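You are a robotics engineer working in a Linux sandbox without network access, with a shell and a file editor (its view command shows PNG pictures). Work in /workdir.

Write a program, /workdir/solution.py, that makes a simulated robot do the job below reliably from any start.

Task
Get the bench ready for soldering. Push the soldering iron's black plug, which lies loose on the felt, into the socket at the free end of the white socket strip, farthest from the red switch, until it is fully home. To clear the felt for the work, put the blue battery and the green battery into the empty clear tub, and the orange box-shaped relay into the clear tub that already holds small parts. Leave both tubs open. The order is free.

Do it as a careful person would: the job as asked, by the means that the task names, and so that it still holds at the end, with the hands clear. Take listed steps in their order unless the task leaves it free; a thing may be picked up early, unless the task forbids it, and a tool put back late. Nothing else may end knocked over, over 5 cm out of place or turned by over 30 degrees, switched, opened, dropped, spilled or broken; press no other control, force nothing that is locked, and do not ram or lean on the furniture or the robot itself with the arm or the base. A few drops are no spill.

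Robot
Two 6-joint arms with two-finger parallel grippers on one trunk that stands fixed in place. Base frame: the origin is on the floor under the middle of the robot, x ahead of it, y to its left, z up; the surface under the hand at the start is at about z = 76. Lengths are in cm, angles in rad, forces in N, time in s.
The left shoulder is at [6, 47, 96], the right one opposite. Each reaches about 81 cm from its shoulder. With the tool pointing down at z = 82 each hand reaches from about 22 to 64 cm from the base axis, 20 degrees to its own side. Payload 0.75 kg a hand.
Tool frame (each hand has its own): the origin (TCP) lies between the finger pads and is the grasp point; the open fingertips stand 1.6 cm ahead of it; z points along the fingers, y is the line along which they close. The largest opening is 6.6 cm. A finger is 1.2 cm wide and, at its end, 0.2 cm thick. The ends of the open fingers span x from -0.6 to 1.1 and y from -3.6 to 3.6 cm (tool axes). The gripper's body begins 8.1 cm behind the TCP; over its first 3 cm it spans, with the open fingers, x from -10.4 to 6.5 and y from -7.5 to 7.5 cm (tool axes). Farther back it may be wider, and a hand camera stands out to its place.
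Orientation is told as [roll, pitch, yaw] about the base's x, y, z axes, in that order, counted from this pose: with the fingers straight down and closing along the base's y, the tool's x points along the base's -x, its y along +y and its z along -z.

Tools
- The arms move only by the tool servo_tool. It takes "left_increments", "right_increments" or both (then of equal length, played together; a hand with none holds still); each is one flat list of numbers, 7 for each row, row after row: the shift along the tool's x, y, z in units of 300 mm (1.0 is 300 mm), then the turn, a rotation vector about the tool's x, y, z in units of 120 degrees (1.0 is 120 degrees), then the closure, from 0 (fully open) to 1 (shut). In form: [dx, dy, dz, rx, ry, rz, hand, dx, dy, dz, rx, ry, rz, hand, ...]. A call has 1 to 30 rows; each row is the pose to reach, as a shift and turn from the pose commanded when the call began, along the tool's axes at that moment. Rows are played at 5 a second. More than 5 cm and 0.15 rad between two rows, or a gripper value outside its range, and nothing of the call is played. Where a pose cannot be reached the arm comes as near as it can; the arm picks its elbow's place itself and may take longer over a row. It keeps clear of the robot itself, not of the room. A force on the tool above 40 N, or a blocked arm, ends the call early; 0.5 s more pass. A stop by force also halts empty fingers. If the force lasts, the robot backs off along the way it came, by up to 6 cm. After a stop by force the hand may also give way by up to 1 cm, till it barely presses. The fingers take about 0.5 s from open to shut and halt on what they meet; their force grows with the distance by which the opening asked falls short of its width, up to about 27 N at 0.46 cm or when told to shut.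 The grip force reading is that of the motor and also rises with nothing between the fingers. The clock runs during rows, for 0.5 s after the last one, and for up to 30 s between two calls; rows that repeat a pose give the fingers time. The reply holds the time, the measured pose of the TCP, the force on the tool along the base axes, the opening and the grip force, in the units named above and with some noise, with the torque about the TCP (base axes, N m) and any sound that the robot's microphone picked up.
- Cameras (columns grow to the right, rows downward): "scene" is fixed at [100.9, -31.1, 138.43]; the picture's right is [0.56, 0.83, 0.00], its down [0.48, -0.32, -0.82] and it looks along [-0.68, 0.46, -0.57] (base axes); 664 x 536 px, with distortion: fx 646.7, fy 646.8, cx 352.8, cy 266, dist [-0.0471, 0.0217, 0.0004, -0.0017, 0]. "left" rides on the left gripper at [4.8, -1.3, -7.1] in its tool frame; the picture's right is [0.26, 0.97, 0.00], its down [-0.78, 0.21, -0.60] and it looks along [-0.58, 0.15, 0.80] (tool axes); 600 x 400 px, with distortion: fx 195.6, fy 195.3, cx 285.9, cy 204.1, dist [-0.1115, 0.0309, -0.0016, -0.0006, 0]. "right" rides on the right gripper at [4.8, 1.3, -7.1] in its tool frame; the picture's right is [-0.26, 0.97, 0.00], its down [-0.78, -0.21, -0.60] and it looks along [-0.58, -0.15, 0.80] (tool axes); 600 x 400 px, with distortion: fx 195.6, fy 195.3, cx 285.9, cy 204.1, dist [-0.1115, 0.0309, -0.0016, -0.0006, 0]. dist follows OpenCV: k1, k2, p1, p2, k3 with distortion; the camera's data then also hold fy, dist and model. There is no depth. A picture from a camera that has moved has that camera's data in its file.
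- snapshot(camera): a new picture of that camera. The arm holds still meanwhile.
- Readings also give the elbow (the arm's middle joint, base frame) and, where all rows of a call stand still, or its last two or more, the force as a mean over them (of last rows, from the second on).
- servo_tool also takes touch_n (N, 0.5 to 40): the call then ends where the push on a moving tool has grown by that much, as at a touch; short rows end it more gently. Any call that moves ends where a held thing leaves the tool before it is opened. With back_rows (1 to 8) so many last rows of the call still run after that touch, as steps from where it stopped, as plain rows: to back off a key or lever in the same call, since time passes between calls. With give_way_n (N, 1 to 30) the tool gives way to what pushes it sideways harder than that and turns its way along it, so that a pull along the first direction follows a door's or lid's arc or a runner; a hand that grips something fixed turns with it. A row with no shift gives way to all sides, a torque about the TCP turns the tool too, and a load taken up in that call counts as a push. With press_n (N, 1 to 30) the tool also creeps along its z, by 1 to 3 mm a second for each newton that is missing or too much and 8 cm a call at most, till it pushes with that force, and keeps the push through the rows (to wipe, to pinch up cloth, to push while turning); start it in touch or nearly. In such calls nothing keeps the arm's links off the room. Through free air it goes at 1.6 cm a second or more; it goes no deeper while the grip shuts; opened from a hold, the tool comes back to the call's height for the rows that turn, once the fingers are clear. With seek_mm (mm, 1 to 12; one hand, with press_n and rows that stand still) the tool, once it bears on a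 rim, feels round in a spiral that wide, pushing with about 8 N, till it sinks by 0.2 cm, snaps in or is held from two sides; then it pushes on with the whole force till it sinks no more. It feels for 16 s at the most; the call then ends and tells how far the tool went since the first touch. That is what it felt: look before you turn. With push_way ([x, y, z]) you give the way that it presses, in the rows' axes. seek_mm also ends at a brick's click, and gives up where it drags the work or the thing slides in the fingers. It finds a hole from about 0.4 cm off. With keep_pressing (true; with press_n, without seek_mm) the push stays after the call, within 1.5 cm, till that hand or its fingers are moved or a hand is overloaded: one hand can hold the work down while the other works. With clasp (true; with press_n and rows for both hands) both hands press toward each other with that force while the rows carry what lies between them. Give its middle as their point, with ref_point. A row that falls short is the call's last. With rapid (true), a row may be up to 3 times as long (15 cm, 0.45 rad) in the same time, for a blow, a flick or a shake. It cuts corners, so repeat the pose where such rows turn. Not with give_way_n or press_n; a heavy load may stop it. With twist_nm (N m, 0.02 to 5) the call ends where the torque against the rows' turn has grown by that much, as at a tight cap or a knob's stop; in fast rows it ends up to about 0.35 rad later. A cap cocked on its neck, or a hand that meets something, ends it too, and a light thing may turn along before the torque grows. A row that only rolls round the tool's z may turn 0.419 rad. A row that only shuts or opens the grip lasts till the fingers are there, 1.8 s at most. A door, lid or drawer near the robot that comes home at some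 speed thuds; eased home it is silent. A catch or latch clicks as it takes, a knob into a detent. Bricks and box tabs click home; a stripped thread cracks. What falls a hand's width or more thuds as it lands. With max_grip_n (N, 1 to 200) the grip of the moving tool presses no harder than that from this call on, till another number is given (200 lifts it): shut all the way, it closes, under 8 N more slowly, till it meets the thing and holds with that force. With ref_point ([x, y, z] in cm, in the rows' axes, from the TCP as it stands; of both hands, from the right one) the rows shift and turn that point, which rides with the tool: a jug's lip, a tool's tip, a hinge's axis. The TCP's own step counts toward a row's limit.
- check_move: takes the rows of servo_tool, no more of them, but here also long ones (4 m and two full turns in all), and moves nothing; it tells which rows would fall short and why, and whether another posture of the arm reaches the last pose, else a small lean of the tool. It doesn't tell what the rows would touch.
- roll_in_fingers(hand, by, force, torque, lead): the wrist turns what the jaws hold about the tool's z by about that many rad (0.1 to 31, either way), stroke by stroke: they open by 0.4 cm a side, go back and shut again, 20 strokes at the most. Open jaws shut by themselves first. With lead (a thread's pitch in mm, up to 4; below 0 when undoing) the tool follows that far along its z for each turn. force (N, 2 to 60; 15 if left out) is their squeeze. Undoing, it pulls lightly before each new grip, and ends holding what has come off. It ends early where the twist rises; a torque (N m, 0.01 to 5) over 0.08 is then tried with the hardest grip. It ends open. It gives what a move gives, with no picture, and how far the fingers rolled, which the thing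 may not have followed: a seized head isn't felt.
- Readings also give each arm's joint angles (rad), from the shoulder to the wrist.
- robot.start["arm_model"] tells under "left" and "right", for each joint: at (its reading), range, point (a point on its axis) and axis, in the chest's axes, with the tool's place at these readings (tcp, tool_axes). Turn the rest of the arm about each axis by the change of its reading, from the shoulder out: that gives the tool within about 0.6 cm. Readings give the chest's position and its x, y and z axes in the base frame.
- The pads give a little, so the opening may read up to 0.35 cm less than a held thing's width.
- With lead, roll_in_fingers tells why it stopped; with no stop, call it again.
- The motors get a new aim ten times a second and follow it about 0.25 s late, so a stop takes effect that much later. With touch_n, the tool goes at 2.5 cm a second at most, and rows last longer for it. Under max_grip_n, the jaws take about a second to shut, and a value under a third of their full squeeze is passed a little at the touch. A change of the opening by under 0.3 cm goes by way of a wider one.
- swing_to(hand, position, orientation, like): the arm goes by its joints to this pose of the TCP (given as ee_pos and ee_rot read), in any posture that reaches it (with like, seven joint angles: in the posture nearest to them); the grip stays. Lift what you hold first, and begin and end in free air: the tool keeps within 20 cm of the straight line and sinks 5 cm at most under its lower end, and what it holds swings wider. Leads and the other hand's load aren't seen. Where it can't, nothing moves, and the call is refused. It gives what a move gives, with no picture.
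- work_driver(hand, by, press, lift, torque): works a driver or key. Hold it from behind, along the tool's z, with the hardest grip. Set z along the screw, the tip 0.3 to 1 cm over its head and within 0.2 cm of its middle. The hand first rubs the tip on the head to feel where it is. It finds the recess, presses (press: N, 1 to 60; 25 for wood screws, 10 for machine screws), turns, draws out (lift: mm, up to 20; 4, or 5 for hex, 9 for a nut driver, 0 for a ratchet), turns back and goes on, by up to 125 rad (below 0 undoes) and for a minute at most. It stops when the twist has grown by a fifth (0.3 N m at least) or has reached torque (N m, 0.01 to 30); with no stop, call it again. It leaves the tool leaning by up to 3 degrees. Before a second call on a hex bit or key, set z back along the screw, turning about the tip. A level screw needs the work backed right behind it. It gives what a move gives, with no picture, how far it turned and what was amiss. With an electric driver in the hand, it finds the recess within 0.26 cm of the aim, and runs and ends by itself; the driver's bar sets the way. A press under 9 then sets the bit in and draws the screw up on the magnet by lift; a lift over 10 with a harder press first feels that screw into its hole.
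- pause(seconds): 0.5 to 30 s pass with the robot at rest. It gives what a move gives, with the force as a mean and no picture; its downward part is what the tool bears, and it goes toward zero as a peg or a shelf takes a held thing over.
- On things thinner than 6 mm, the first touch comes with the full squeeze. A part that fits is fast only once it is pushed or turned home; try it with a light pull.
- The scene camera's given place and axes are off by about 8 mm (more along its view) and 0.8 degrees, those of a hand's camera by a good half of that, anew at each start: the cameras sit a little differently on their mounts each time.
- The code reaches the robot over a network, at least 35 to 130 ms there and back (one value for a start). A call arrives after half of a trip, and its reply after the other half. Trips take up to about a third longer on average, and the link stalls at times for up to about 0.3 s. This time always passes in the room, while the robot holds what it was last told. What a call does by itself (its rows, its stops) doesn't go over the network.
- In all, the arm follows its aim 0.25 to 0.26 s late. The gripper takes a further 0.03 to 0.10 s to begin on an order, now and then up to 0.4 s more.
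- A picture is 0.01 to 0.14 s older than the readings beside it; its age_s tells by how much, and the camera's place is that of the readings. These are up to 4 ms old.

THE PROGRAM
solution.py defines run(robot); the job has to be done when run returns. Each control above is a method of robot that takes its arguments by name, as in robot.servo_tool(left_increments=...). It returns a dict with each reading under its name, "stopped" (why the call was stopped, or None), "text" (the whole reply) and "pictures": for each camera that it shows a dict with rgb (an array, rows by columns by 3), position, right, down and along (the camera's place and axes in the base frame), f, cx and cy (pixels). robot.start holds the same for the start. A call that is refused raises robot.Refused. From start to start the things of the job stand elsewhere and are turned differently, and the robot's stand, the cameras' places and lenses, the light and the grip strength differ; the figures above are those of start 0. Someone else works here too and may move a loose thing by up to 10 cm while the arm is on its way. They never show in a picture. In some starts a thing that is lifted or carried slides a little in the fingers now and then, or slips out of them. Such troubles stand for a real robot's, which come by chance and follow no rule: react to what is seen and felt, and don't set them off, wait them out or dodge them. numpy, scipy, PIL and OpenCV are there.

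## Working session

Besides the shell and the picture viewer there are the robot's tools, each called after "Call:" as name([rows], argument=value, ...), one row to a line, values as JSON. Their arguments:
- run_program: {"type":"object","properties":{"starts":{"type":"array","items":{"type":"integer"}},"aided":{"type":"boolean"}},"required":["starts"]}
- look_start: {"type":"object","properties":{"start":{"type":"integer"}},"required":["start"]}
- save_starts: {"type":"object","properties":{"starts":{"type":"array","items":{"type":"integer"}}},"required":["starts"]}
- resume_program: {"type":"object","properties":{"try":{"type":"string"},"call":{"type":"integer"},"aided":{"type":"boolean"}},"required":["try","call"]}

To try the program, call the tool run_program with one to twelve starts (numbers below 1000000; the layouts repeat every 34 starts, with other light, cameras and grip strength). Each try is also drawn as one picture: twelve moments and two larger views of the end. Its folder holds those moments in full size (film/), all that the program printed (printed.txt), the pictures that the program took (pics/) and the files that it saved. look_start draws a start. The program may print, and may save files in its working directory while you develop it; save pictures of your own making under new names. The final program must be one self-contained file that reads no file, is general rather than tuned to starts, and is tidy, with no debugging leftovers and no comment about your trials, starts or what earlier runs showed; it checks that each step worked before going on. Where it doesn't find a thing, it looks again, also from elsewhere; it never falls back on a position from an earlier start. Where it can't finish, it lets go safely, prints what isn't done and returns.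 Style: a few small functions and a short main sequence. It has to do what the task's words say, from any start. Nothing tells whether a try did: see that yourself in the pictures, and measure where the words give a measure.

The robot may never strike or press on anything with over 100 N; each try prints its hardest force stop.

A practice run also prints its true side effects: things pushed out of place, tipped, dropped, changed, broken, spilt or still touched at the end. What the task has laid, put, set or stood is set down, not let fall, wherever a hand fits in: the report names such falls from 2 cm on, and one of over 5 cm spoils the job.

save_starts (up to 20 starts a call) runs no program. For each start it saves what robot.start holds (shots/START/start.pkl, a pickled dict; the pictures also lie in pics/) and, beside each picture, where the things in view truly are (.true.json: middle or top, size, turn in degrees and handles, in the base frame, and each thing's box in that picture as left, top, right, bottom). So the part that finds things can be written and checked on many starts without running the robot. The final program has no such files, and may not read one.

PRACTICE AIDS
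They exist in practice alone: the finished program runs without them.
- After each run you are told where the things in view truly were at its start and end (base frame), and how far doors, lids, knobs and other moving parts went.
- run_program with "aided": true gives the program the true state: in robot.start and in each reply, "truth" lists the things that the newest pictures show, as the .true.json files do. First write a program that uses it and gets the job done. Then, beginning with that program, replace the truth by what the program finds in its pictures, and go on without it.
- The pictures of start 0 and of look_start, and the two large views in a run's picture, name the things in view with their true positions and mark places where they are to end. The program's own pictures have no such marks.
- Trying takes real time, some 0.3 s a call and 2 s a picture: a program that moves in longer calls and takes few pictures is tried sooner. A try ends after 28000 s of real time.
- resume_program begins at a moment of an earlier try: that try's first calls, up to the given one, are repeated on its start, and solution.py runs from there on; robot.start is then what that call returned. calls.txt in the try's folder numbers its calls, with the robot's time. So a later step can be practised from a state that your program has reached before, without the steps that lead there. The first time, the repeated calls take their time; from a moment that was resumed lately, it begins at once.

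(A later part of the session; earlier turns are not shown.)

```bash
cd /workdir && cat src/1_base.py
```

```text
"""Gets the bench ready for soldering: batteries and relay into their tubs, the plug into its socket.

Each arm first calibrates itself on the felt's pattern. All things are then found with the hand
cameras, and looked at again just before they are touched. Lengths are in cm, poses 4 x 4 matrices.
"""
import itertools
from collections import namedtuple
from contextlib import contextmanager
from functools import lru_cache

import cv2
import numpy as np
from numpy.linalg import inv, norm
from scipy import ndimage
from scipy.optimize import minimize
from scipy.spatial.transform import Rotation

FELT = 76.0             # height of the bench
WHOLE_BENCH = ((26, -55), (72, 56))     # corners of the part of it that is within reach
TRAVEL = 86.0           # least height at which the hands travel
OPEN = 6.6              # the grippers' largest opening
REACH = 56.5            # farthest the wrist goes from the shoulder


class Setback(Exception):
    """A step did not work; the chore may be tried again."""


# ---------------------------------------------------------------- geometry

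def frame(position=(0, 0, 0), axes=np.eye(3)):
    pose = np.eye(4)
    pose[:3, :3], pose[:3, 3] = axes, position
    return pose


def turn(vector):
    return cv2.Rodrigues(np.asarray(vector, float))[0]


def turn_of(pose):
    return Rotation.from_matrix(pose[:3, :3]).as_rotvec()


def nudge(six):
    """The pose given by a shift and a rotation vector."""
    return frame(six[:3], turn(six[3:6]))


def carry(pose, points):
    return np.asarray(points, float) @ pose[:3, :3].T + pose[:3, 3]


def heading(degrees):
    return turn([0, 0, np.radians(degrees)])


def bearing(vector):
    return np.degrees(np.arctan2(vector[1], vector[0]))


def wrap(degrees):
    return (degrees + 180) % 360 - 180


def raised(pose, height):
    return frame((0, 0, height)) @ pose


def pointing(azimuth, lean, sideways=0):
    """Tool axes with the fingers down, their tips leaning toward the azimuth (degrees)."""
    return heading(azimuth) @ turn([0, -np.radians(lean), 0]) @ turn([np.radians(sideways), 0, 0]) @ np.diag([-1, 1, -1])


def circle(radius, height=0.0, count=48):
    angles = np.arange(count) * 2 * np.pi / count
    return np.c_[radius * np.cos(angles), radius * np.sin(angles), np.full(count, height)]


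def grid(low, high, height, step):
    x, y = np.meshgrid(np.arange(low[0], high[0], step), np.arange(low[1], high[1], step), indexing="ij")
    return np.stack([x, y, np.full_like(x, height)], -1)


# ---------------------------------------------------------------- arms

class Chain:
    """An arm's kinematics."""
    JOINTS = [0, 1, 3, 4, 5, 6]

    def __init__(self, start, side):
        model = start["arm_model"][side]
        chest = frame(start["chest position"], np.array(start["chest axes"]).T)
        self.rest = np.array(model["at"])[self.JOINTS]
        self.limits = np.array(model["range"])[self.JOINTS]
        self.points = carry(chest, model["point"])[self.JOINTS]
        axes = (np.array(model["axis"]) @ chest[:3, :3].T)[self.JOINTS]
        self.axes = axes / norm(axes, axis=1, keepdims=True)
        self.tool = chest @ frame(model["tcp"], Rotation.from_matrix(np.array(model["tool_axes"]).T).as_matrix())
        self.shoulder = self.points[1]
        self.wrist = carry(inv(self.tool), self.points[4])

    def forward(self, angles):
        """The tool's pose and its Jacobian."""
        pose, joints = np.eye(4), []
        for point, axis, angle in zip(self.points, self.axes, angles - self.rest):
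            joints.append((carry(pose, point), pose[:3, :3] @ axis))
            rotation = turn(axis * angle)
            pose = pose @ frame(point - rotation @ point, rotation)
        pose = pose @ self.tool
        points, axes = np.array(joints).transpose(1, 0, 2)
        return pose, np.r_[np.cross(axes, pose[:3, 3] - points).T, axes.T]

    def inverse(self, goal, angles):
        for _ in range(25):
            pose, jacobian = self.forward(angles)
            miss = np.r_[goal[:3, 3] - pose[:3, 3], turn_of(goal @ inv(pose))]
            step = np.linalg.lstsq(jacobian, miss, rcond=None)[0]
            angles = angles + step * min(1, 0.4 / (abs(step).max() + 1e-12))
            if abs(step).max() < 1e-4:
                break
        return angles

    def stretch(self, pose):
        """From the shoulder to the wrist, with the tool at this pose."""
        return carry(pose, self.wrist) - self.shoulder


class Arm:
    """An arm that moves to true poses, allowing for its joints' offsets, sag and friction."""
    # How far a command has to lead each joint, turning backward and forward, and how much more for each cm of lever.
    LEADS = np.radians([[-0.16, -0.42, -0.6, -0.12, -0.19, -0.18], [0.16, 0.19, 0.12, 0.12, 0.23, 0.18]])
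    SAG = np.radians([[0, 0.045, 0, 0, 0.015, 0], [0, 0.012, 0, 0, 0.025, 0]])
    GIVE = np.array([0, 1 / 200, 1 / 550, 1 / 130, 1 / 130, 0]) / 100     # rad for each N cm

    def __init__(self, robot, side):
        self.robot, self.side, self.chain = robot, side, Chain(robot.start, side)
        self.outward = 1 if side == "left" else -1
        self.errors = np.zeros(15)          # six joint offsets, six of the camera's mount, three of the shoulder's place
        self.opening = OPEN
        self.read(robot.start)
        picture = robot.start["pictures"][side]
        axes = Rotation.from_matrix(np.array([picture[key] for key in ("right", "down", "along")]).T).as_matrix()
        self.mount = inv(self.pose) @ frame(picture["position"], axes)
        self.lens = Lens(picture)
        self.ways, self.bias = np.ones(6, int), np.zeros((2, 6))    # each joint's last direction; leads learnt
        self.command = self.angles - np.radians([0, 0.3, 0.35, 0, 0, 0])     # at rest, the arm hangs a little

    def read(self, reply):
        axes = Rotation.from_euler("xyz", reply[self.side + "_ee_rot"]).as_matrix() @ np.diag([-1, 1, -1])
        guess = np.array(reply[self.side + "_joint angles"])[Chain.JOINTS]
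        self.angles = self.chain.inverse(frame(reply[self.side + "_ee_pos"], axes), guess)
        self.width = reply[self.side + "_width"]

    def tool_at(self, angles, errors):
        return frame(errors[12:]) @ self.chain.forward(angles + errors[:6])[0]

    def camera_at(self, angles, errors):
        return self.tool_at(angles, errors) @ self.mount @ nudge(errors[6:12])

    @property
    def pose(self):
        return self.tool_at(self.angles, self.errors)

    def angles_for(self, pose, near):
        return self.chain.inverse(frame(-self.errors[12:]) @ pose, near + self.errors[:6]) - self.errors[:6]

    def lead(self, angles):
        return self.ways.choose(self.LEADS + self.SAG * self.chain.forward(angles)[1][2] + self.bias)

    def within_reach(self, pose, reach=REACH):
        """The pose, drawn toward the shoulder as far as needed."""
        stretch = self.chain.stretch(pose)
        return frame(stretch * min(0, reach / norm(stretch) - 1)) @ pose

    def send(self, commands):
        """Plays joint commands as rows of the tool."""
        path = [self.command]
        for angles in commands:
            step = inv(self.chain.forward(path[-1])[0]) @ self.chain.forward(angles)[0]
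            path += list(np.linspace(path[-1], angles, int(max(norm(step[:3, 3]) / 4, norm(turn_of(step)) / 0.12)) + 2)[1:])
        for first in range(1, len(path), 28):
            batch = path[first:first + 28]
            back = inv(self.chain.forward(self.command)[0])
            steps = [back @ self.chain.forward(angles)[0] for angles in batch + batch[-1:]]
            rows = [[*step[:3, 3] / 30, *turn_of(step) / np.radians(120), 1 - self.opening / OPEN] for step in steps]
            reply = self.robot.servo_tool(**{self.side + "_increments": np.ravel(rows).tolist()})
            self.read(reply)
            self.command = self.angles if reply["stopped"] else batch[-1]
            if reply["stopped"]:
                raise Setback(f"the {self.side} arm was stopped: {reply['stopped']}")

    def move(self, goal, pace=2.0, push=None):
        """Moves straight to the goal. In free air, what it misses by is allowed for from then on.

        Where the hand may touch something, push is the force with which it is to bear down in the end."""
        start, angles, commands = self.pose, self.angles, []
        shift, rotation = goal[:3, 3] - start[:3, 3], turn_of(goal @ inv(start))
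        count = int(max(norm(shift) / pace, norm(rotation) / 0.1, (push or 0) / 3)) + 1
        bend = -(push or 0) * self.GIVE * self.chain.forward(angles)[1][2]
        for part in np.arange(1, count + 1) / count:
            waypoint = frame(start[:3, 3] + shift * part, turn(rotation * part) @ start[:3, :3])
            previous, angles = angles, self.angles_for(self.within_reach(waypoint, REACH + 1.5), angles)
            self.ways = np.where(abs(angles - previous) > 0.0005 / count, angles > previous, self.ways)
            commands.append(angles + self.lead(angles) + part * bend)
        self.send(commands)
        if push is None:
            gains = np.where([1 - self.ways, self.ways], 0.5, 0.2)
            self.bias = np.clip(self.bias + gains * np.clip(angles - self.angles, -0.015, 0.015), -0.04, 0.04)

    def settle(self, goal, tolerance=0.15, tries=5):
        for _ in range(tries):
            self.move(goal)
            if norm(self.pose[:3, 3] - goal[:3, 3]) < tolerance:
                break

    def rise(self, height):
        if self.pose[2, 3] < height - 0.8:
            self.move(self.within_reach(raised(self.pose, height - self.pose[2, 3])), pace=1.2)

    def travel(self, goal, height=TRAVEL):
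        """Rises to the height, goes over to the goal without winding up the wrist, and down to it."""
        self.rise(height)
        over = self.within_reach(raised(goal, max(0, height - goal[2, 3])))
        if abs(self.roll(over) - self.roll(self.pose)) > 150:
            middle = (over[:3, 3] + self.pose[:3, 3]) / 2
            self.move(self.within_reach(frame(middle, self.facing(middle))), pace=2.5)
        self.move(over, pace=2.5)
        if goal[2, 3] < height:
            self.move(self.within_reach(goal), pace=1.5)

    def roll(self, pose):
        """How far the hand is turned from facing away from the shoulder, in degrees."""
        return wrap(bearing(pose[:3, 1]) - 90 - bearing(self.chain.stretch(pose)))

    def facing(self, point, swing=0):
        """Tool axes with which the arm comfortably gets to a point."""
        out = point[:2] - self.chain.shoulder[:2]
        return pointing(bearing(out) + swing, np.clip((norm(out) - 52) * 1.6, 0, 30))

    def grip(self, opening):
        self.opening = opening
        self.send([self.command] * 4)

    def look(self):
        return View(self, self.robot.snapshot(camera=self.side)["pictures"][self.side]["rgb"])

    def look_at(self, point, axes, distance):
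        """Takes a picture with the point in the part that the fingers leave free."""
        distance = max(distance, (TRAVEL - point[2] + 3 * axes[2, 0]) / -axes[2, 2])
        self.travel(frame(point - distance * axes[:, 2] - 3 * axes[:, 0], axes))
        return self.look()

    def look_over(self, pose, distance, swings):
        return [self.look_at(pose[:3, 3], self.facing(pose[:3, 3], swing), distance) for swing in swings]

    def park(self):
        self.travel(frame((28, 37 * self.outward, 104), pointing(0, 0)))


# ---------------------------------------------------------------- pictures

class Lens:
    def __init__(self, picture):
        self.focal, self.centre = np.array([picture["f"], picture["fy"]]), np.array([picture["cx"], picture["cy"]])
        self.distortion = np.array(picture["dist"], float)
        matrix = np.r_[np.c_[np.diag(self.focal), self.centre], [[0, 0, 1]]]
        pixels = grid((0, 0), picture["rgb"].shape, 0, 1.0)[..., 1::-1]
        slopes = cv2.undistortPointsIter(pixels.reshape(-1, 1, 2), matrix, self.distortion, None, None, (3, 30, 1e-4))
        self.slopes = slopes.reshape(pixels.shape).astype(np.float32)

    def pixels(self, points):
        """Pixels of points given in the camera's frame; far outside for points out of its sight."""
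        ahead = points[..., 2] > 0.4 * norm(points, axis=-1)
        x, y = (points[..., k] / np.where(ahead, points[..., 2], 1e9) for k in (0, 1))
        k1, k2, p1, p2, k3 = self.distortion
        square = x * x + y * y
        gain = 1 + square * (k1 + square * (k2 + square * k3))
        bent = np.stack([x * gain + 2 * p1 * x * y + p2 * (square + 2 * x * x),
                         y * gain + 2 * p2 * x * y + p1 * (square + 2 * y * y)], -1)
        return np.where(ahead[..., None], bent * self.focal + self.centre, -99)

    def covered_by(self, points):
        """The pixels covered by the convex hull of points given in the camera's frame."""
        corners = cv2.convexHull((points[:, :2] / np.maximum(points[:, 2:], 0.2)).astype(np.float32))[:, 0]
        covered = np.ones(self.slopes.shape[:2], bool)
        for corner, edge in zip(corners, np.roll(corners, -1, 0) - corners):
            covered &= (self.slopes[..., 0] - corner[0]) * edge[1] <= (self.slopes[..., 1] - corner[1]) * edge[0]
        return covered


FINGER_PARTS = (    # corners of two convex parts of a finger; tool axes, y from the pad's face
    [(0.86, 0, 1.6), (-0.6, 0, 1.6), (0.86, 0.2, 1.6), (-0.6, 0.2, 1.6),
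     (0.4, 0, -5.5), (-1.2, 0, -5.5), (2.03, 2.18, -3.5), (-1.1, 2.18, -3.5)],
    [(2.3, 0.3, -4.1), (-1.2, 0.3, -4.1), (2.3, 3.3, -3.8), (-2.3, 3.3, -3.8),
     (3.3, 0.3, -6.9), (-1.2, 0.3, -7.5), (3.3, 3.3, -6.9), (-2.3, 3.3, -7.5)])


def colour_layers(rgb):
    """What each pixel may show, as pictures by name."""
    smooth = cv2.GaussianBlur(rgb.astype(np.float32), (0, 0), 0.8)
    red, green, blue = smooth.transpose(2, 0, 1)
    hue, saturation, value = cv2.cvtColor(smooth, cv2.COLOR_RGB2HSV).transpose(2, 0, 1)
    reddish = (abs(wrap(hue)) < 16) & (saturation > 0.33) & (value > 35)
    level = np.median(value[reddish]) if reddish.any() else 140
    return {"felt": reddish & (value > 0.3 * level),
            "blue": (abs(hue - 212) < 25) & (saturation > 0.3) & (value > 0.15 * level),
            "green": (abs(hue - 115) < 45) & (saturation > 0.25) & (value > 0.15 * level),
            "orange": (abs(hue - 38) < 19) & (saturation > 0.15) & (value > 0.55 * level),
            "dark": (value < 0.6 * level) & (red - green < 0.16 * level),
            "black": (value < 0.6 * level) & (red - green < 0.16 * level) & (np.maximum(green, blue) - red < 0.12 * level),
            "white": (saturation < 0.25) & (value > 0.7 * level),
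            "clear": green < 0.82 * red,
            "veil": np.float16((blue + 5) / (red + 5)),
            "light": np.float16(np.log((red + 10) / level)),
            "red": np.float16(rgb[..., 0] / level)}


class View:
    """A hand camera's picture, with the joint angles at which it was taken."""

    def __init__(self, arm, rgb):
        self.arm, self.angles, self.layers = arm, arm.angles, colour_layers(rgb)
        self.pose = arm.camera_at(self.angles, arm.errors)
        self.tool = arm.pose
        to_camera = inv(self.pose) @ self.tool
        hidden = np.zeros(rgb.shape[:2], bool)
        for part, side in itertools.product(FINGER_PARTS, (1, -1)):
            hidden |= arm.lens.covered_by(carry(to_camera, np.add(part, (0, arm.width / 2, 0)) * (1, side, 1)))
        self.hidden = ndimage.binary_dilation(hidden, iterations=3)

    @lru_cache(maxsize=12)
    def layer(self, name):
        return np.where(self.hidden, np.float32(np.nan), self.layers[name].astype(np.float32))

    def pixels(self, points):
        return self.arm.lens.pixels(carry(inv(self.pose), points))

    def at_pixels(self, layer, pixels):
        return ndimage.map_coordinates(self.layer(layer), [pixels[..., 1], pixels[..., 0]], order=1, cval=np.nan)

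    def at(self, layer, points):
        """The layer's values at these points of the room; nan where they are not seen."""
        return self.at_pixels(layer, self.pixels(points))


def seen_mean(values, axis=None, least=1):
    count = np.isfinite(values).sum(axis)
    return np.where(count >= least, np.nansum(values, axis) / np.maximum(count, 1), np.nan)


def votes(views, layer, points):
    """The layer's mean at these points; views count the more, the steeper they look down on them."""
    total = weights = 0
    for view in views:
        values, rays = view.at(layer, points), view.pose[:3, 3] - points
        weight = np.isfinite(values) * (rays[..., 2] / norm(rays, axis=-1)) ** 4
        total, weights = total + weight * np.nan_to_num(values), weights + weight
    return np.where(weights > 0.06, total / np.maximum(weights, 0.06), np.nan)


# ---------------------------------------------------------------- calibration

SURVEY = (  # the point looked at (y toward the arm's own side), distance, azimuth, lean
    ((34, 22), 24, 0, -5), ((48, 24), 26, 0, 5), ((60, 28), 24, 0, 25), ((60, 10), 22, -30, 30),
    ((48, 0), 24, -35, 18), ((36, 4), 22, -30, 8), ((45, 5), 15, -75, 30), ((43, 8), 13, -110, 10),
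    ((42, 10), 14, -50, 0), ((45, 8), 13, -20, 30), ((43, 12), 14, 55, 20))
USUAL_ERRORS = np.array([0.02, 0.015, 0.015, 0.04, 0.03, 0.03] + [0.3] * 3 + [0.008] * 3 + [0.2] * 3)


def survey(arm):
    """Pictures of the arm's half of the bench, from many postures."""
    middle = 0 if arm.side == "left" else -8
    return [arm.look_at(np.array([x, middle + y * arm.outward, FELT]), pointing(azimuth * arm.outward, lean), distance)
            for (x, y), distance, azimuth, lean in SURVEY]


def felt_pattern(view, points, half, margin):
    """The felt's stains and specks at a grid of points, and where a patch of them is mostly plain felt."""
    plain = (view.at("felt", points) > 0.99).astype(np.uint8)
    plain = cv2.erode(plain, np.ones((5, 5))).astype(np.float32)
    light = np.nan_to_num(view.at("light", points)) * plain
    fine, coarse = (cv2.GaussianBlur(light, (0, 0), blur) / (cv2.GaussianBlur(plain, (0, 0), blur) + 1e-6) for blur in (1, 5))
    usable = cv2.blur(plain, (2 * half, 2 * half)) * plain > 0.7
    return np.pad(np.clip(fine - coarse, -0.08, 0.08) * plain, margin), np.pad(usable, margin)


def peak_of(scores):
    """Where a map of correlations has a distinct peak, from its middle; else None."""
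    row, column = np.unravel_index(scores.argmax(), scores.shape)
    if scores[row, column] < 0.6 or min(row, column) == 0 or max(row, column) == len(scores) - 1:
        return None
    (a, b, c), (d, e, f), (g, h, i) = scores[row - 1:row + 2, column - 1:column + 2]
    bend = np.array([[b + h - 2 * e, (a + i - c - g) / 4], [(a + i - c - g) / 4, d + f - 2 * e]])
    if np.linalg.eigvalsh(bend)[1] > -0.02:
        return None
    return np.array([row, column]) - len(scores) // 2 - np.linalg.solve(bend, [(h - b) / 2, (f - d) / 2])


def match_felt(views, step, search, half=14):
    """Spots of the felt seen in two views: the views' numbers, and the ray of each."""
    points, margin = grid(*WHOLE_BENCH, FELT, step), half + search
    patterns, usable = zip(*(felt_pattern(view, points, half, margin) for view in views))
    pairs, rays = [], []
    for i, j in itertools.combinations(range(len(views)), 2):
        spots = cv2.goodFeaturesToTrack(patterns[i], 40, 0.02, 11, mask=np.uint8(usable[i] & usable[j]), blockSize=9)
        for column, row in [] if spots is None else spots[:, 0].astype(int):
            patch, around = (patterns[k][row - size:row + size + 1, column - size:column + size + 1]
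                             for k, size in ((i, half), (j, margin)))
            shift = peak_of(cv2.matchTemplate(around, patch, cv2.TM_CCOEFF_NORMED))
            if shift is not None:
                spot = points[row - margin, column - margin]
                pairs.append((i, j))
                rays.append((carry(inv(views[i].pose), spot), carry(inv(views[j].pose), spot + [*shift * step, 0])))
    return np.array(pairs), np.array(rays)


def robust_fit(misses, values, usual, rounds=10):
    """Brings the misses (in units of their noise) near zero, with values of about the usual size."""
    for number in range(rounds):
        miss = misses(values)
        slopes = np.array([misses(values + change) - miss for change in np.diag(usual) * 1e-3]).T * 1e3
        weights = 1 / (1 + (miss / max(1, 4 - number / 2)) ** 2)
        values = values - usual * np.linalg.solve(slopes.T * weights @ slopes + np.eye(len(usual)),
                                                  slopes.T * weights @ miss + values / usual)
    return values, misses(values)


def calibrate(arms, views):
    """Finds the arms' errors, as those with which all views agree about the felt."""
    errors = np.zeros(len(arms) * len(USUAL_ERRORS))

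    def poses_with(errors):
        shares = dict(zip(arms, np.split(errors, len(arms))))
        return np.array([view.arm.camera_at(view.angles, shares[view.arm]) for view in views])

    def misses(errors):
        poses = poses_with(errors)[pairs]
        along = np.einsum("nkij,nkj->nki", poses[..., :3, :3], rays)
        spots = poses[..., :2, 3] + along[..., :2] * (FELT - poses[..., 2:3, 3]) / along[..., 2:]
        return (spots[:, 0] - spots[:, 1]).ravel() / noise

    for step, search, noise in ((0.3, 22, 0.8), (0.2, 10, 0.25), (0.12, 4, 0.08)):
        pairs, rays = match_felt(views, step, search)
        if len(pairs) < 120:
            raise Setback("too little of the felt's pattern is seen")
        errors, miss = robust_fit(misses, errors, np.tile(USUAL_ERRORS, len(arms)))
        for view, pose in zip(views, poses_with(errors)):
            view.pose = pose
    if np.median(abs(miss)) > 1:
        raise Setback("the pictures of the felt do not agree")
    for arm, share in zip(arms, np.split(errors, len(arms))):
        arm.errors = share
```

```bash
cd /workdir && cat src/2_find.py
```

```text
# ---------------------------------------------------------------- finding things

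Part = namedtuple("Part", "name colour size tub")
PARTS = {"relay": Part("relay", "orange", (2.9, 2.9, 2.0), "parts tub"),
         "blue battery": Part("blue battery", "blue", (5.0, 1.4, 1.4), "empty tub"),
         "green battery": Part("green battery", "green", (5.0, 1.4, 1.4), "empty tub")}
TUBS = {"empty tub": (4.9, False), "parts tub": (5.2, True)}    # the radius of the rim; has it black parts in it?
TUB_RIM, TUB_FOOT, TUB_HEIGHT = 4.9, 3.5, 5.45
PLATE, PITCH, RING = 4.0, 8.8, 2.475    # the sockets' height, their spacing, the ring round each
PIN, PLUG_TOP, SLEEVE = 1.7, 4.2, 3.1   # heights above the pins' tips


def around(pose, radius):
    return pose[:2, 3] - radius, pose[:2, 3] + radius


def disc(radius):
    return cv2.getStructuringElement(cv2.MORPH_ELLIPSE, (2 * round(radius) + 1,) * 2)


def patches(mask, points):
    """For each patch of a mask on a grid: its pose (x along its length), length, width and area."""
    labels, count = ndimage.label(mask)
    step = points[1, 0, 0] - points[0, 0, 0]
    for label in range(1, count + 1):
        cells = points[labels == label]
        middle, sides, angle = cv2.minAreaRect(cells[:, :2].astype(np.float32))
        pose = frame((*middle, cells[0, 2]), heading(angle + 90 * (sides[0] < sides[1])))
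        yield pose, max(sides) + step, min(sides) + step, len(cells) * step ** 2


def find_part(part, views, region):
    """The pose of the patch that has the part's colour and size and lies apart from other things."""
    length, width, height = part.size
    points = grid(*region, FELT + height / 2, 0.12)
    mask = np.uint8(votes(views, part.colour, points) > 0.55)
    mask = cv2.morphologyEx(cv2.morphologyEx(mask, cv2.MORPH_CLOSE, disc(1)), cv2.MORPH_OPEN, disc(3))
    best, least = None, 0.85
    for pose, long, wide, area in patches(mask, points):
        dark = seen_mean(votes(views, "dark", carry(pose, circle(1.0) * (length / 2 + 1, width / 2 + 1, 0))))
        misfit = 0.6 * (abs(long - 1.05 * length) + abs(wide - 1.05 * width)) + 1 - area / (long * wide) + dark
        if misfit < least:
            best, least = pose, misfit
    return best


def find_tub(name, views, region):
    """The pose of the named tub, whose wall lies like a pale veil over the felt."""
    (radius, filled), step = TUBS[name], 0.2
    points = grid(region[0] - np.float64(6), region[1] + np.float64(6), FELT + TUB_HEIGHT, step)
    veil, clear = votes(views, "veil", points), votes(views, "clear", points)
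    total = count = 0
    for way in circle(1 / step, count=36)[:, :2]:
        wall, rim, outside, backed = (ndimage.shift(layer, -np.round(way * (radius + out)), order=0, cval=np.nan)
                                      for layer, out in ((clear, -1.0), (veil, -0.3), (veil, 0.4), (clear, 0.4)))
        rise = np.clip((rim - outside) / 0.15, -1, 1) * wall * backed
        total, count = total + np.nan_to_num(rise), count + np.where(np.isfinite(rise), backed, 0)
    score = ndimage.gaussian_filter(total / np.maximum(count, 24), 1)
    inner = ((points[..., :2] > region[0]) & (points[..., :2] < region[1])).all(-1)
    peaks = (score == ndimage.maximum_filter(score, int(8 / step))) & (score > 0.45) & inner
    for x, y, _ in points[peaks][np.argsort(-score[peaks])]:
        floor = np.concatenate([circle(radius, FELT + 1.3) for radius in (1.2, 2.2, 3.0)]) + (x, y, 0)
        if (seen_mean(votes(views, "black", floor)) > 0.15) == filled:
            return frame((x, y, FELT))
    return None


def lies_in(part, tub, views):
    """Does a patch of the part's colour and of much of its size show within the tub?"""
    areas = [0]
    for height in np.arange(0.7, 4.5, 0.7):
        points = grid(*around(tub, TUB_RIM), FELT + height, 0.15)
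        mask = (votes(views, part.colour, points) > 0.6) & (from_tub(tub, points) < -0.3)
        areas += [area for _, _, _, area in patches(cv2.morphologyEx(np.uint8(mask), cv2.MORPH_OPEN, disc(2)), points)]
    return max(areas) > 0.55 * part.size[0] * part.size[1]


def find_strip(views):
    """The rough pose of the socket farthest from the switch; its y points along the strip."""
    points = grid(*WHOLE_BENCH, FELT + PLATE, 0.25)
    white = np.uint8(votes(views, "white", points) > 0.6)
    solid = ndimage.binary_fill_holes(cv2.morphologyEx(white, cv2.MORPH_CLOSE, disc(5)))
    solid = cv2.morphologyEx(np.uint8(solid), cv2.MORPH_OPEN, disc(10))
    red = points[(votes(views, "felt", points) > 0.5) & (cv2.erode(solid, disc(4)) > 0)]
    for pose, length, width, area in patches(solid, points):
        switch = carry(inv(pose), red)
        switch = switch[(abs(switch[:, 0]) < length / 2) & (abs(switch[:, 1]) < width / 2), 0]
        if length > 3.4 * PITCH and 7.5 < width < 13 and len(switch) > 10:
            socket = pose @ frame(axes=heading(-90 if np.median(switch) > 0 else 90)) @ frame((0, 5.3 - length / 2, 0))
            return frame((1.5, 0, 0)) @ socket      # the patch includes the strip's near wall
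    return None


def find_socket(views, guess):
    """The socket's exact pose, from the thin rings round it and its neighbour; None if they don't show."""
    lines = [np.clip(cv2.morphologyEx(np.nan_to_num(view.layer("light")), cv2.MORPH_BLACKHAT, disc(3)), 0, 0.25)
             * (np.nan_to_num(view.layer("white")) > 0) for view in views]
    lines = [cv2.GaussianBlur(line, (0, 0), 0.8) for line in lines]
    rings = np.r_[circle(RING, count=90), circle(RING, count=90) + (0, PITCH, 0)]

    def pose_of(values):
        return guess @ frame(values[:3], heading(values[3]))

    def faintness(values):
        pixels = [view.pixels(carry(pose_of(values), rings)) for view in views]
        return -np.mean([ndimage.map_coordinates(line, spots.T[::-1], order=1) for line, spots in zip(lines, pixels)])

    shifts = np.arange(-1.6, 1.7, 0.2)
    start = min(itertools.product(shifts, shifts, (-0.2, 0.2), (-3, -1, 1, 3)), key=faintness)
    simplex = start + np.r_[np.zeros((1, 4)), np.diag([0.1, 0.1, 0.1, 1])]
    fit = minimize(faintness, start, method="Nelder-Mead", options={"initial_simplex": simplex, "xatol": 0.003})
    beside = np.mean([faintness(fit.x + (x, y, 0, 0)) for x, y, _ in circle(0.5, count=8)])
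    return pose_of(fit.x) if fit.fun < 1.8 * beside else None


# The plug's frame: the origin between the pins' tips, z up its axis, x along the cord's sleeve.
PLUG_PROFILE = ((1.73, 1.61), (1.74, 2.0), (1.68, 2.5), (1.58, 3.13), (1.46, 3.64), (1.1, 4.15))
PLUG_BODY = np.concatenate([circle(radius, height) for radius, height in PLUG_PROFILE])
PLUG_FACE = circle(*PLUG_PROFILE[-1], 36)
PLUG_SLEEVE = np.concatenate([circle(0.47, along, 16)[:, ::-1] for along in (1.4, 3.3)]) + (0, 0, SLEEVE)
PLUG_INSIDE = np.r_[PLUG_BODY[::7] * (0.85, 0.85, 1), np.linspace((2, 0, SLEEVE), (3.8, 0, SLEEVE), 20)]


def plug_outline(view, pose):
    """Points on the plug's edges in this view (plug frame), and the way from dark to bright at each."""
    shapes = [view.pixels(carry(pose, part)).astype(np.float32) for part in (PLUG_BODY, PLUG_SLEEVE)]
    face, sight = view.pixels(carry(pose, PLUG_FACE)), carry(inv(pose), view.pose[:3, 3]) - PLUG_FACE
    sight /= norm(sight, axis=1, keepdims=True)
    face_shines = 0 < sight[:, 2].mean() < 0.55
    against_body = ((sight * (PLUG_FACE * (1, 1, 0) + (0, 0, 1))).sum(1) > 0.4) & (sight[:, 2] > 0)
    points, ways = list(PLUG_FACE[against_body]), list((np.roll(face, -1, 0) - np.roll(face, 1, 0))[against_body])
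    for part, pixels, other in zip((PLUG_BODY, PLUG_SLEEVE), shapes, shapes[::-1]):
        order, other = cv2.convexHull(pixels, returnPoints=False)[:, 0], cv2.convexHull(other)
        lengths = np.r_[0, np.cumsum(norm(pixels[np.roll(order, -1)] - pixels[order], axis=1))]
        for distance in np.arange(0, lengths[-1], 2.0):
            edge = np.searchsorted(lengths, distance, "right") - 1
            a, b = order[edge], order[(edge + 1) % len(order)]
            share, along = (distance - lengths[edge]) / (lengths[edge + 1] - lengths[edge]), pixels[b] - pixels[a]
            point = part[a] + share * (part[b] - part[a])
            no_edge = point[0] > PLUG_SLEEVE[:, 0].max() - 0.05 or face_shines and point[2] > PLUG_FACE[0, 2] - 0.05
            if not no_edge and cv2.pointPolygonTest(other, (pixels[a] + share * along).tolist(), True) < -2:
                points.append(point)
                ways.append(along)
    normals = np.reshape(ways, (-1, 2))[:, ::-1] * (1, -1)
    return np.reshape(points, (-1, 3)), normals / (norm(normals, axis=1, keepdims=True) + 1e-9)


def plug_edges(view, pose, search):
    """The outline's points, their directions, and the pixels nearby where dark gives way to bright."""
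    points, normals = plug_outline(view, pose)
    pixels, offsets = view.pixels(carry(pose, points)), np.arange(-search - 2, search + 2.1, 0.25)
    red = view.at_pixels("red", pixels[:, None] + offsets[:, None] * normals[:, None])
    seen = np.isfinite(red).all(1)
    points, normals, pixels, red = points[seen], normals[seen], pixels[seen], red[seen]
    rise = np.where(red[:, :-16] < 0.6, ndimage.gaussian_filter1d(red, 3, order=1)[:, 8:-8] * 4, 0)
    steepest = rise.argmax(1)[:, None] if len(rise) else np.zeros((0, 1), int)
    weights = np.maximum(rise - 0.6 * rise.max(1, keepdims=True), 0) * (abs(np.arange(rise.shape[1]) - steepest) < 7)
    edges = pixels + normals * (weights @ offsets[8:-8] / (weights.sum(1) + 1e-9))[:, None]
    return points, normals, np.where(rise.max(1, keepdims=True) > 0.03, edges, np.nan)


def fit_plug(views, guess, slack=(1.0, 0.3, 0.3), searches=(6, 4, 2.5, 2)):
    """Fits the plug's outline to the pictures, within a slack (shift, tilt, twist) of the guess.

    Returns its pose and the share of the outline that lies on an edge."""
    middle = frame((0, 0, 2.8))
    values, usual = np.zeros(6), np.repeat(slack, (3, 2, 1))

    def pose_of(values):
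        return guess @ middle @ nudge(values) @ inv(middle)

    def misses(values):
        return np.concatenate([np.nan_to_num(((view.pixels(carry(pose_of(values), points)) - edges) * normals).sum(1), nan=9)
                               for view, (points, normals, edges) in zip(views, found)]) / 0.7

    for search in searches:
        found = [plug_edges(view, pose_of(values), search) for view in views]
        values, miss = robust_fit(misses, values, usual, rounds=7)
    return pose_of(values), (abs(miss) < 1.2).sum() / max(len(miss), 25)


def plug_guesses(views, spot):
    """The standing pose and the lying poses at this spot that cover the dark pixels best."""
    standing = [frame(spot, heading(yaw)) for yaw in range(0, 360, 12)]
    lying = [raised(frame(spot, heading(yaw) @ turn([0, np.radians(tilt), 0]) @ heading(roll)), 1.8) @ frame((0, 0, -2.9))
             for yaw in range(0, 360, 30) for tilt in (55, 95) for roll in range(60, 301, 30)]
    for poses, count in ((standing, 1), (lying, 3)):
        cover = seen_mean(votes(views, "dark", np.array([carry(pose, PLUG_INSIDE) for pose in poses])), 1)
        yield from (poses[k] for k in np.argsort(-np.nan_to_num(cover))[:count])


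def dark_spots(views, region, floor):
    """Places on this floor with a dark lump of the plug's size, the likeliest first."""
    step = 0.2
    points = grid(*region, floor + 2.6, step)
    dark = np.nan_to_num(votes(views, "dark", points)).astype(np.float32)
    core, near, wide = (cv2.filter2D(dark, -1, disc(radius / step).astype(np.float32)) for radius in (1.4, 2.8, 3.8))
    score = core / disc(1.4 / step).sum() - 1.5 * (wide - near) / (disc(3.8 / step).sum() - disc(2.8 / step).sum())
    peaks = (score == ndimage.maximum_filter(score, 21, mode="constant", cval=0)) & (score > 0.3)
    peaks[[0, -1]] = peaks[:, [0, -1]] = False
    return points[peaks][np.argsort(-score[peaks])] - (0, 0, 2.6)


def best_plug(views, guesses):
    """The plug's pose fitted from the best of the guesses, and how much it looks like the plug."""
    fits = [fit_plug(views, guess) for guess in guesses]
    scores = [share * np.nan_to_num(seen_mean(votes(views, "dark", carry(pose, PLUG_INSIDE)))) - 0.1 * (pose[2, 2] < 0.9)
              for pose, share in fits]
    return fits[np.argmax(scores)][0], max(scores)


def find_plug(views, region, socket):
    """The pose of the loose plug, on the felt or on the strip's free end; None if nothing has its outline."""
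    spots = [spot for spot in dark_spots(views, region, FELT) if from_strip(socket, spot) > 0][:4]
    spots += [spot for spot in dark_spots(views, region, FELT + PLATE)
              if from_strip(socket, spot - (0, 0, 3)) < 0 and norm(spot - socket[:3, 3]) < 1.5 * PITCH][:1]
    best, most = None, 0.4
    for spot in spots:
        nearest = sorted(views, key=lambda view: norm(view.pose[:3, 3] - spot)
                         + 99 * np.isnan(view.at("dark", [spot + (0, 0, 3)])[0]))[:4]
        pose, score = best_plug(nearest, plug_guesses(nearest, spot))
        if score > most:
            best, most = pose, score
    return best
```

```bash
cd /workdir && cat src/3_plan.py
```

```text
# ---------------------------------------------------------------- keeping clear

def hand_points(opening):
    """Points on the fingers and on the front of the gripper's body, in the tool's frame."""
    depths = np.arange(1.6, -7.5, -0.7)
    back, front, thick = (np.interp(-depths, (-1.6, 3.5, 7), sizes)
                          for sizes in ((-0.6, -1.2, -1.6), (0.9, 2.0, 3.3), (0.25, 2.2, 3.3)))
    fingers = [np.c_[x, side * (opening / 2 + y), depths]
               for x in (back, (back + front) / 2, front) for y in (0 * thick, thick) for side in (1, -1)]
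    body = [(x, y, -8.1) for x in (-3, 0, 3.5) for y in np.linspace(-7.5, 7.5, 9)]
    cameras = [(x, y, -8.1) for x in (-10.4, -7, 5, 6.5) for y in np.linspace(-3.5, 3.5, 5)]
    return np.concatenate(fingers + [body, cameras])


def from_tub(tub, points, inside=False):
    """Distances of points from a tub's wall, for things meant to be inside it or outside."""
    height = points[..., 2] - FELT
    out = norm(points[..., :2] - tub[:2, 3], axis=-1) - np.interp(height, (0, TUB_HEIGHT), (TUB_FOOT, TUB_RIM))
    return np.maximum(-out if inside else out - 0.3, height - TUB_HEIGHT - 0.2)


def from_strip(socket, points):
    local = carry(inv(socket), points)
    strip = np.max([abs(local[..., 0]) - 4.8, -5.8 - local[..., 1], local[..., 2]], 0)
    other_plug = np.maximum(norm(local[..., :2] - (0, 2 * PITCH), axis=-1) - 3.5, local[..., 2] - 2.7)
    return np.minimum(strip, other_plug)


def from_sleeve(points):
    """Distances of points in the plug's frame from its sleeve and the start of its cord."""
    return norm(points - np.clip(points[..., :1], 1.5, 4.5) * (1, 0, 0) - (0, 0, SLEEVE), axis=-1) - 0.45


class Bench:
    """Where things were last seen, by name."""

    def __init__(self):
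        self.places = {}

    def room(self, points, within=None, skip=()):
        """The least distance of the points from the tall things; they may be within one of the tubs."""
        gaps = [9.0]
        for name, pose in self.places.items():
            if name.endswith("tub"):
                gaps.append(from_tub(pose, points, name == within).min())
            elif name == "socket" and name not in skip:
                gaps.append(from_strip(pose, points).min())
            elif name == "plug" and name not in skip:
                local = carry(inv(pose), points)
                gaps.append(min(norm(local - (0, 0, 2.8), axis=-1).min() - 2.1, from_sleeve(local).min()))
        return min(gaps)

    def tub_round(self, pose):
        """The name of the tub in which this pose lies, if any."""
        return next((name for name, tub in self.places.items()
                     if name.endswith("tub") and norm(tub[:2, 3] - pose[:2, 3]) < TUB_FOOT + 0.5), None)


def clutter(views, points):
    """How many of the low points are seen against bare felt in none of the views."""
    low = points[points[:, 2] < FELT + 2.5]
    felt = np.array([view.at("felt", low) for view in views])
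    return np.sum(np.isfinite(felt).any(0) & ~(felt > 0.5).any(0))


def strain(arm, pose):
    """A cost for the posture in which the arm holds this pose; infinite if it cannot."""
    stretch = arm.chain.stretch(pose)
    roll = abs(arm.roll(pose))
    if not 25 < norm(stretch) <= REACH or roll > 115:
        return np.inf
    pitch = np.arctan2(stretch[2], norm(stretch[:2])) - np.arccos(norm(stretch) / 60.6)
    forearm = np.r_[np.cos(pitch) * stretch[:2] / norm(stretch[:2]), np.sin(pitch)]
    bend = np.degrees(np.arccos(np.clip(forearm @ pose[:3, 2], -1, 1)))
    return max(0, norm(stretch) - 54.5) / 4 + max(0, 22 - bend) / 6 + (roll / 120) ** 2


# ---------------------------------------------------------------- planning for the small parts

def corners(part):
    length, width, height = part.size
    if length > width:
        return np.concatenate([circle(width / 2, end, 8)[:, ::-1] for end in (-length / 2, length / 2)])
    return np.array(list(itertools.product((-0.5, 0.5), repeat=3))) * part.size


def part_grasps(part, arm, pose, bench, views):
    """Ways to grasp a part, the best first: cost, the tool's pose and the opening to come with."""
    length, width, height = part.size
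    rolls = length > width
    tips, within, found = hand_points(width), bench.tub_round(pose), []
    for side, skew, lean, sideways in itertools.product(range(0, 360, 180 if rolls else 90), (0, -18, 18),
                                                        range(-40, 41, 10), (0, -10, 10, -20, 20) if rolls else (0,)):
        axes = pointing(bearing(pose[:3, 0]) + side + skew, lean, sideways)
        tool = frame(pose[:3, 3] - axes @ (0.2, 0, 1.6 - height / 2 + 0.2), axes)
        tool = raised(tool, pose[2, 3] - height / 2 + 0.2 - carry(tool, tips)[:, 2].min())
        effort = strain(arm, tool) + abs(skew) / 12 + abs(lean) / 25 + abs(sideways) / 12
        for spare in (1.8, 1.1) if np.isfinite(effort) else ():
            hand = carry(tool, hand_points(width + spare))
            room = bench.room(hand, within)
            if room > 0.1:
                cost = effort + max(0, 1 - room) * 2 + 0.3 * clutter(views, hand) * (within is None) - spare
                found.append((cost, tool, width + spare))
    return sorted(found, key=lambda way: way[0])


def tub_drop(part, arm, grasp, held, bench, views=()):
    """The tool's pose that sets a held part on its tub's floor, beside what is there; None if there is none."""
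    tub, hand, shape = bench.places[part.tub], hand_points(part.size[1] + 0.8), carry(held, corners(part))
    rolls = part.size[0] > part.size[1]
    lean = np.degrees(np.arcsin(-grasp[2, 0]))
    best, least = None, np.inf
    for azimuth, tip, sideways in itertools.product(range(-180, 180, 20), (0, -10, 10, -20, 20), (0, -10, 10, -20, 20)):
        axes = pointing(azimuth, lean + tip, sideways)
        tool = frame(tub[:3, 3] - axes @ held[:3, 3], axes)
        tool = raised(tool, FELT + 0.25 - carry(tool, np.r_[shape, hand])[:, 2].min())
        effort = strain(arm, tool) + abs(tip) / 10 + abs(sideways) / (15 if rolls else 8)
        for along, across in itertools.product((0, -0.6, 0.6), (0, -1.3, 1.3)) if effort < least else ():
            shifted = frame(heading(azimuth) @ (along, across, 0)) @ tool
            above = raised(shifted, 0 if part.tub == "empty tub" else 2)
            room = min(bench.room(carry(above, hand), part.tub), bench.room(carry(above, shape), part.tub) + 0.2)
            cost = effort + max(0, 0.9 - room) * 4 + 6 * crowding(views, carry(shifted, shape), azimuth)
            if room > 0.1 and cost < least and np.isfinite(strain(arm, shifted)):
                best, least = shifted, cost
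    return best


def felt_drop(part, arm, other, grasp, held, bench, views):
    """The tool's pose that lays a held part on bare felt, as near to the other arm as may be."""
    spots = grid((33, -20), (50, 20), 0, 2.0).reshape(-1, 3)
    hand, pose = hand_points(part.size[1] + 1.8), grasp @ held
    for spot in sorted(spots, key=lambda spot: norm(spot[:2] - other.chain.shoulder[:2])):
        if seen_mean(votes(views, "felt", np.concatenate([circle(radius, FELT) for radius in (1, 2.5, 4)]) + spot)) > 0.97:
            for twist in (0, -30, 30, -60, 60):
                tool = frame((*spot[:2], FELT + part.size[2] / 2), heading(twist) @ pose[:3, :3]) @ inv(held)
                if strain(arm, tool) < 1 and bench.room(carry(tool, hand)) > 2:
                    return tool
    return None


def plan_stowing(part, arms, pose, bench, views):
    """The arm, grasp and opening for a part, and whether that arm gets it into the tub; None if none can grasp it."""
    ways = sorted(((cost, arm, grasp, opening) for arm in arms
                   for cost, grasp, opening in part_grasps(part, arm, pose, bench, views)[:12:2]), key=lambda way: way[0])
    for _, arm, grasp, opening in ways:
        if tub_drop(part, arm, grasp, inv(grasp) @ pose, bench) is not None:
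            return arm, grasp, opening, True
    return (*ways[0][1:], False) if ways else None


def crowding(views, shape, azimuth):
    """The share of a part's place, with the fingers beside it, that is taken by coloured things."""
    if not views:
        return 0
    spots = grid((-2, -1.2), (2.1, 1.3), 0, 0.4).reshape(-1, 3) @ heading(azimuth).T + shape.mean(0)
    return np.nan_to_num(seen_mean(votes(views, "blue", spots) + votes(views, "green", spots)))


# ---------------------------------------------------------------- planning for the plug

PLUG_WIDTH, PLUG_OPENING = 3.35, 5.4


def plug_grips(leans):
    """Tool poses in the plug's frame that hold its body and leave its sleeve free, each with a cost."""
    grips = []
    for azimuth, lean in itertools.product(range(-180, 180, 6), leans):
        tool = frame((0, 0, 3.15), pointing(azimuth, lean))
        room = min(from_sleeve(carry(tool @ frame((0, 0, -back)), hand_points(opening))).min()
                   for opening, back in ((3.4, 0), (4.4, 0), (PLUG_OPENING, 0), (PLUG_OPENING, 0.35)))
        if room > 0.15:
            grips.append((tool, max(0, 0.7 - room) * 2 + max(0, lean - 35) / 8))
    return grips


def plug_pick_cost(arm, plug, grip, bench):
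    cost = strain(arm, plug @ grip)
    if np.isfinite(cost):
        hand = np.concatenate([carry(plug @ grip @ frame((0, 0, -back)), hand_points(PLUG_OPENING)) for back in (0, 2, 4)])
        room = min(bench.room(hand, skip=("plug",)), hand[:, 2].min() - FELT + 0.2)
        cost += max(0, 1.2 - room) * 2 if room > 0.2 else np.inf
    return cost


def seatings(arm, bench):
    """The grips with which the arm can bring the plug into the socket: grip, the plug's pose there, cost."""
    ways = []
    for (grip, cost), half_turn in itertools.product(plug_grips(range(24, 51, 3)), (0, 180)):
        seat = bench.places["socket"] @ frame(axes=heading(half_turn))
        cost += max(strain(arm, seat @ grip), strain(arm, raised(seat, 3) @ grip))
        if np.isfinite(cost) and bench.room(carry(raised(seat, -1) @ grip, hand_points(OPEN)), skip=("plug", "socket")) > 0.6:
            ways.append((grip, seat, cost + 0.5 * (half_turn > 0)))
    return ways


def plan_plugging(arm, plug, ways, bench):
    """The best of the ways for a plug at this pose, as cost, grip and seat; the cost is infinite if none works."""
    best = np.inf, None, None
    for grip, seat, cost in ways:
        twist = np.degrees(norm(turn_of(seat @ inv(plug))))
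        cost += (twist / 70) ** 2
        if twist < 150 and cost < best[0]:
            cost += plug_pick_cost(arm, plug, grip, bench)
            if cost < best[0]:
                best = cost, grip, seat
    return best


def plan_shifting(arms, plug, ways, bench, views):
    """A small move that stands the plug where it is easier to plug in from: cost, arm, grip and the new pose."""
    middle, yaw = carry(plug, (0, 0, 2.8)), bearing(plug[:3, 0])
    stands = []
    for shift, twist in itertools.product(np.r_[[(0, 0, 0)], circle(4, count=8), circle(8, count=12)], (0, -25, 25, -50, 50)):
        stand, likely = (frame((*(middle + shift)[:2], FELT), heading(yaw + kept * twist)) for kept in (1, 0.6))
        ground = carry(stand, np.r_[circle(2.5), circle(1.0, count=8)])
        bare = np.mean((votes(views, "felt", ground) > 0.5) | (norm(ground[:, :2] - middle[:2], axis=1) < 4.5))
        if bare > 0.85 and bench.room(carry(stand, np.r_[PLUG_BODY, PLUG_SLEEVE]), skip=("plug",)) > 1.5:
            stands.append((plan_plugging(arms[0], likely, ways, bench)[0] + norm(shift) / 8 + abs(twist) / 50, stand))
    picks = [(cost + plug_pick_cost(arm, plug, grip, bench), arm, grip)
             for arm in arms for grip, cost in plug_grips(range(0, 46, 9))]
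    picks = sorted((pick for pick in picks if np.isfinite(pick[0])), key=lambda pick: pick[0])
    best = np.inf, None, None, None
    for later, stand in sorted(stands, key=lambda option: option[0])[:25]:
        for cost, arm, grip in picks:
            if later + cost < best[0]:
                cost += later + plug_pick_cost(arm, stand, grip, bench)
                if cost < best[0]:
                    best = cost, arm, grip, stand
    return best
```

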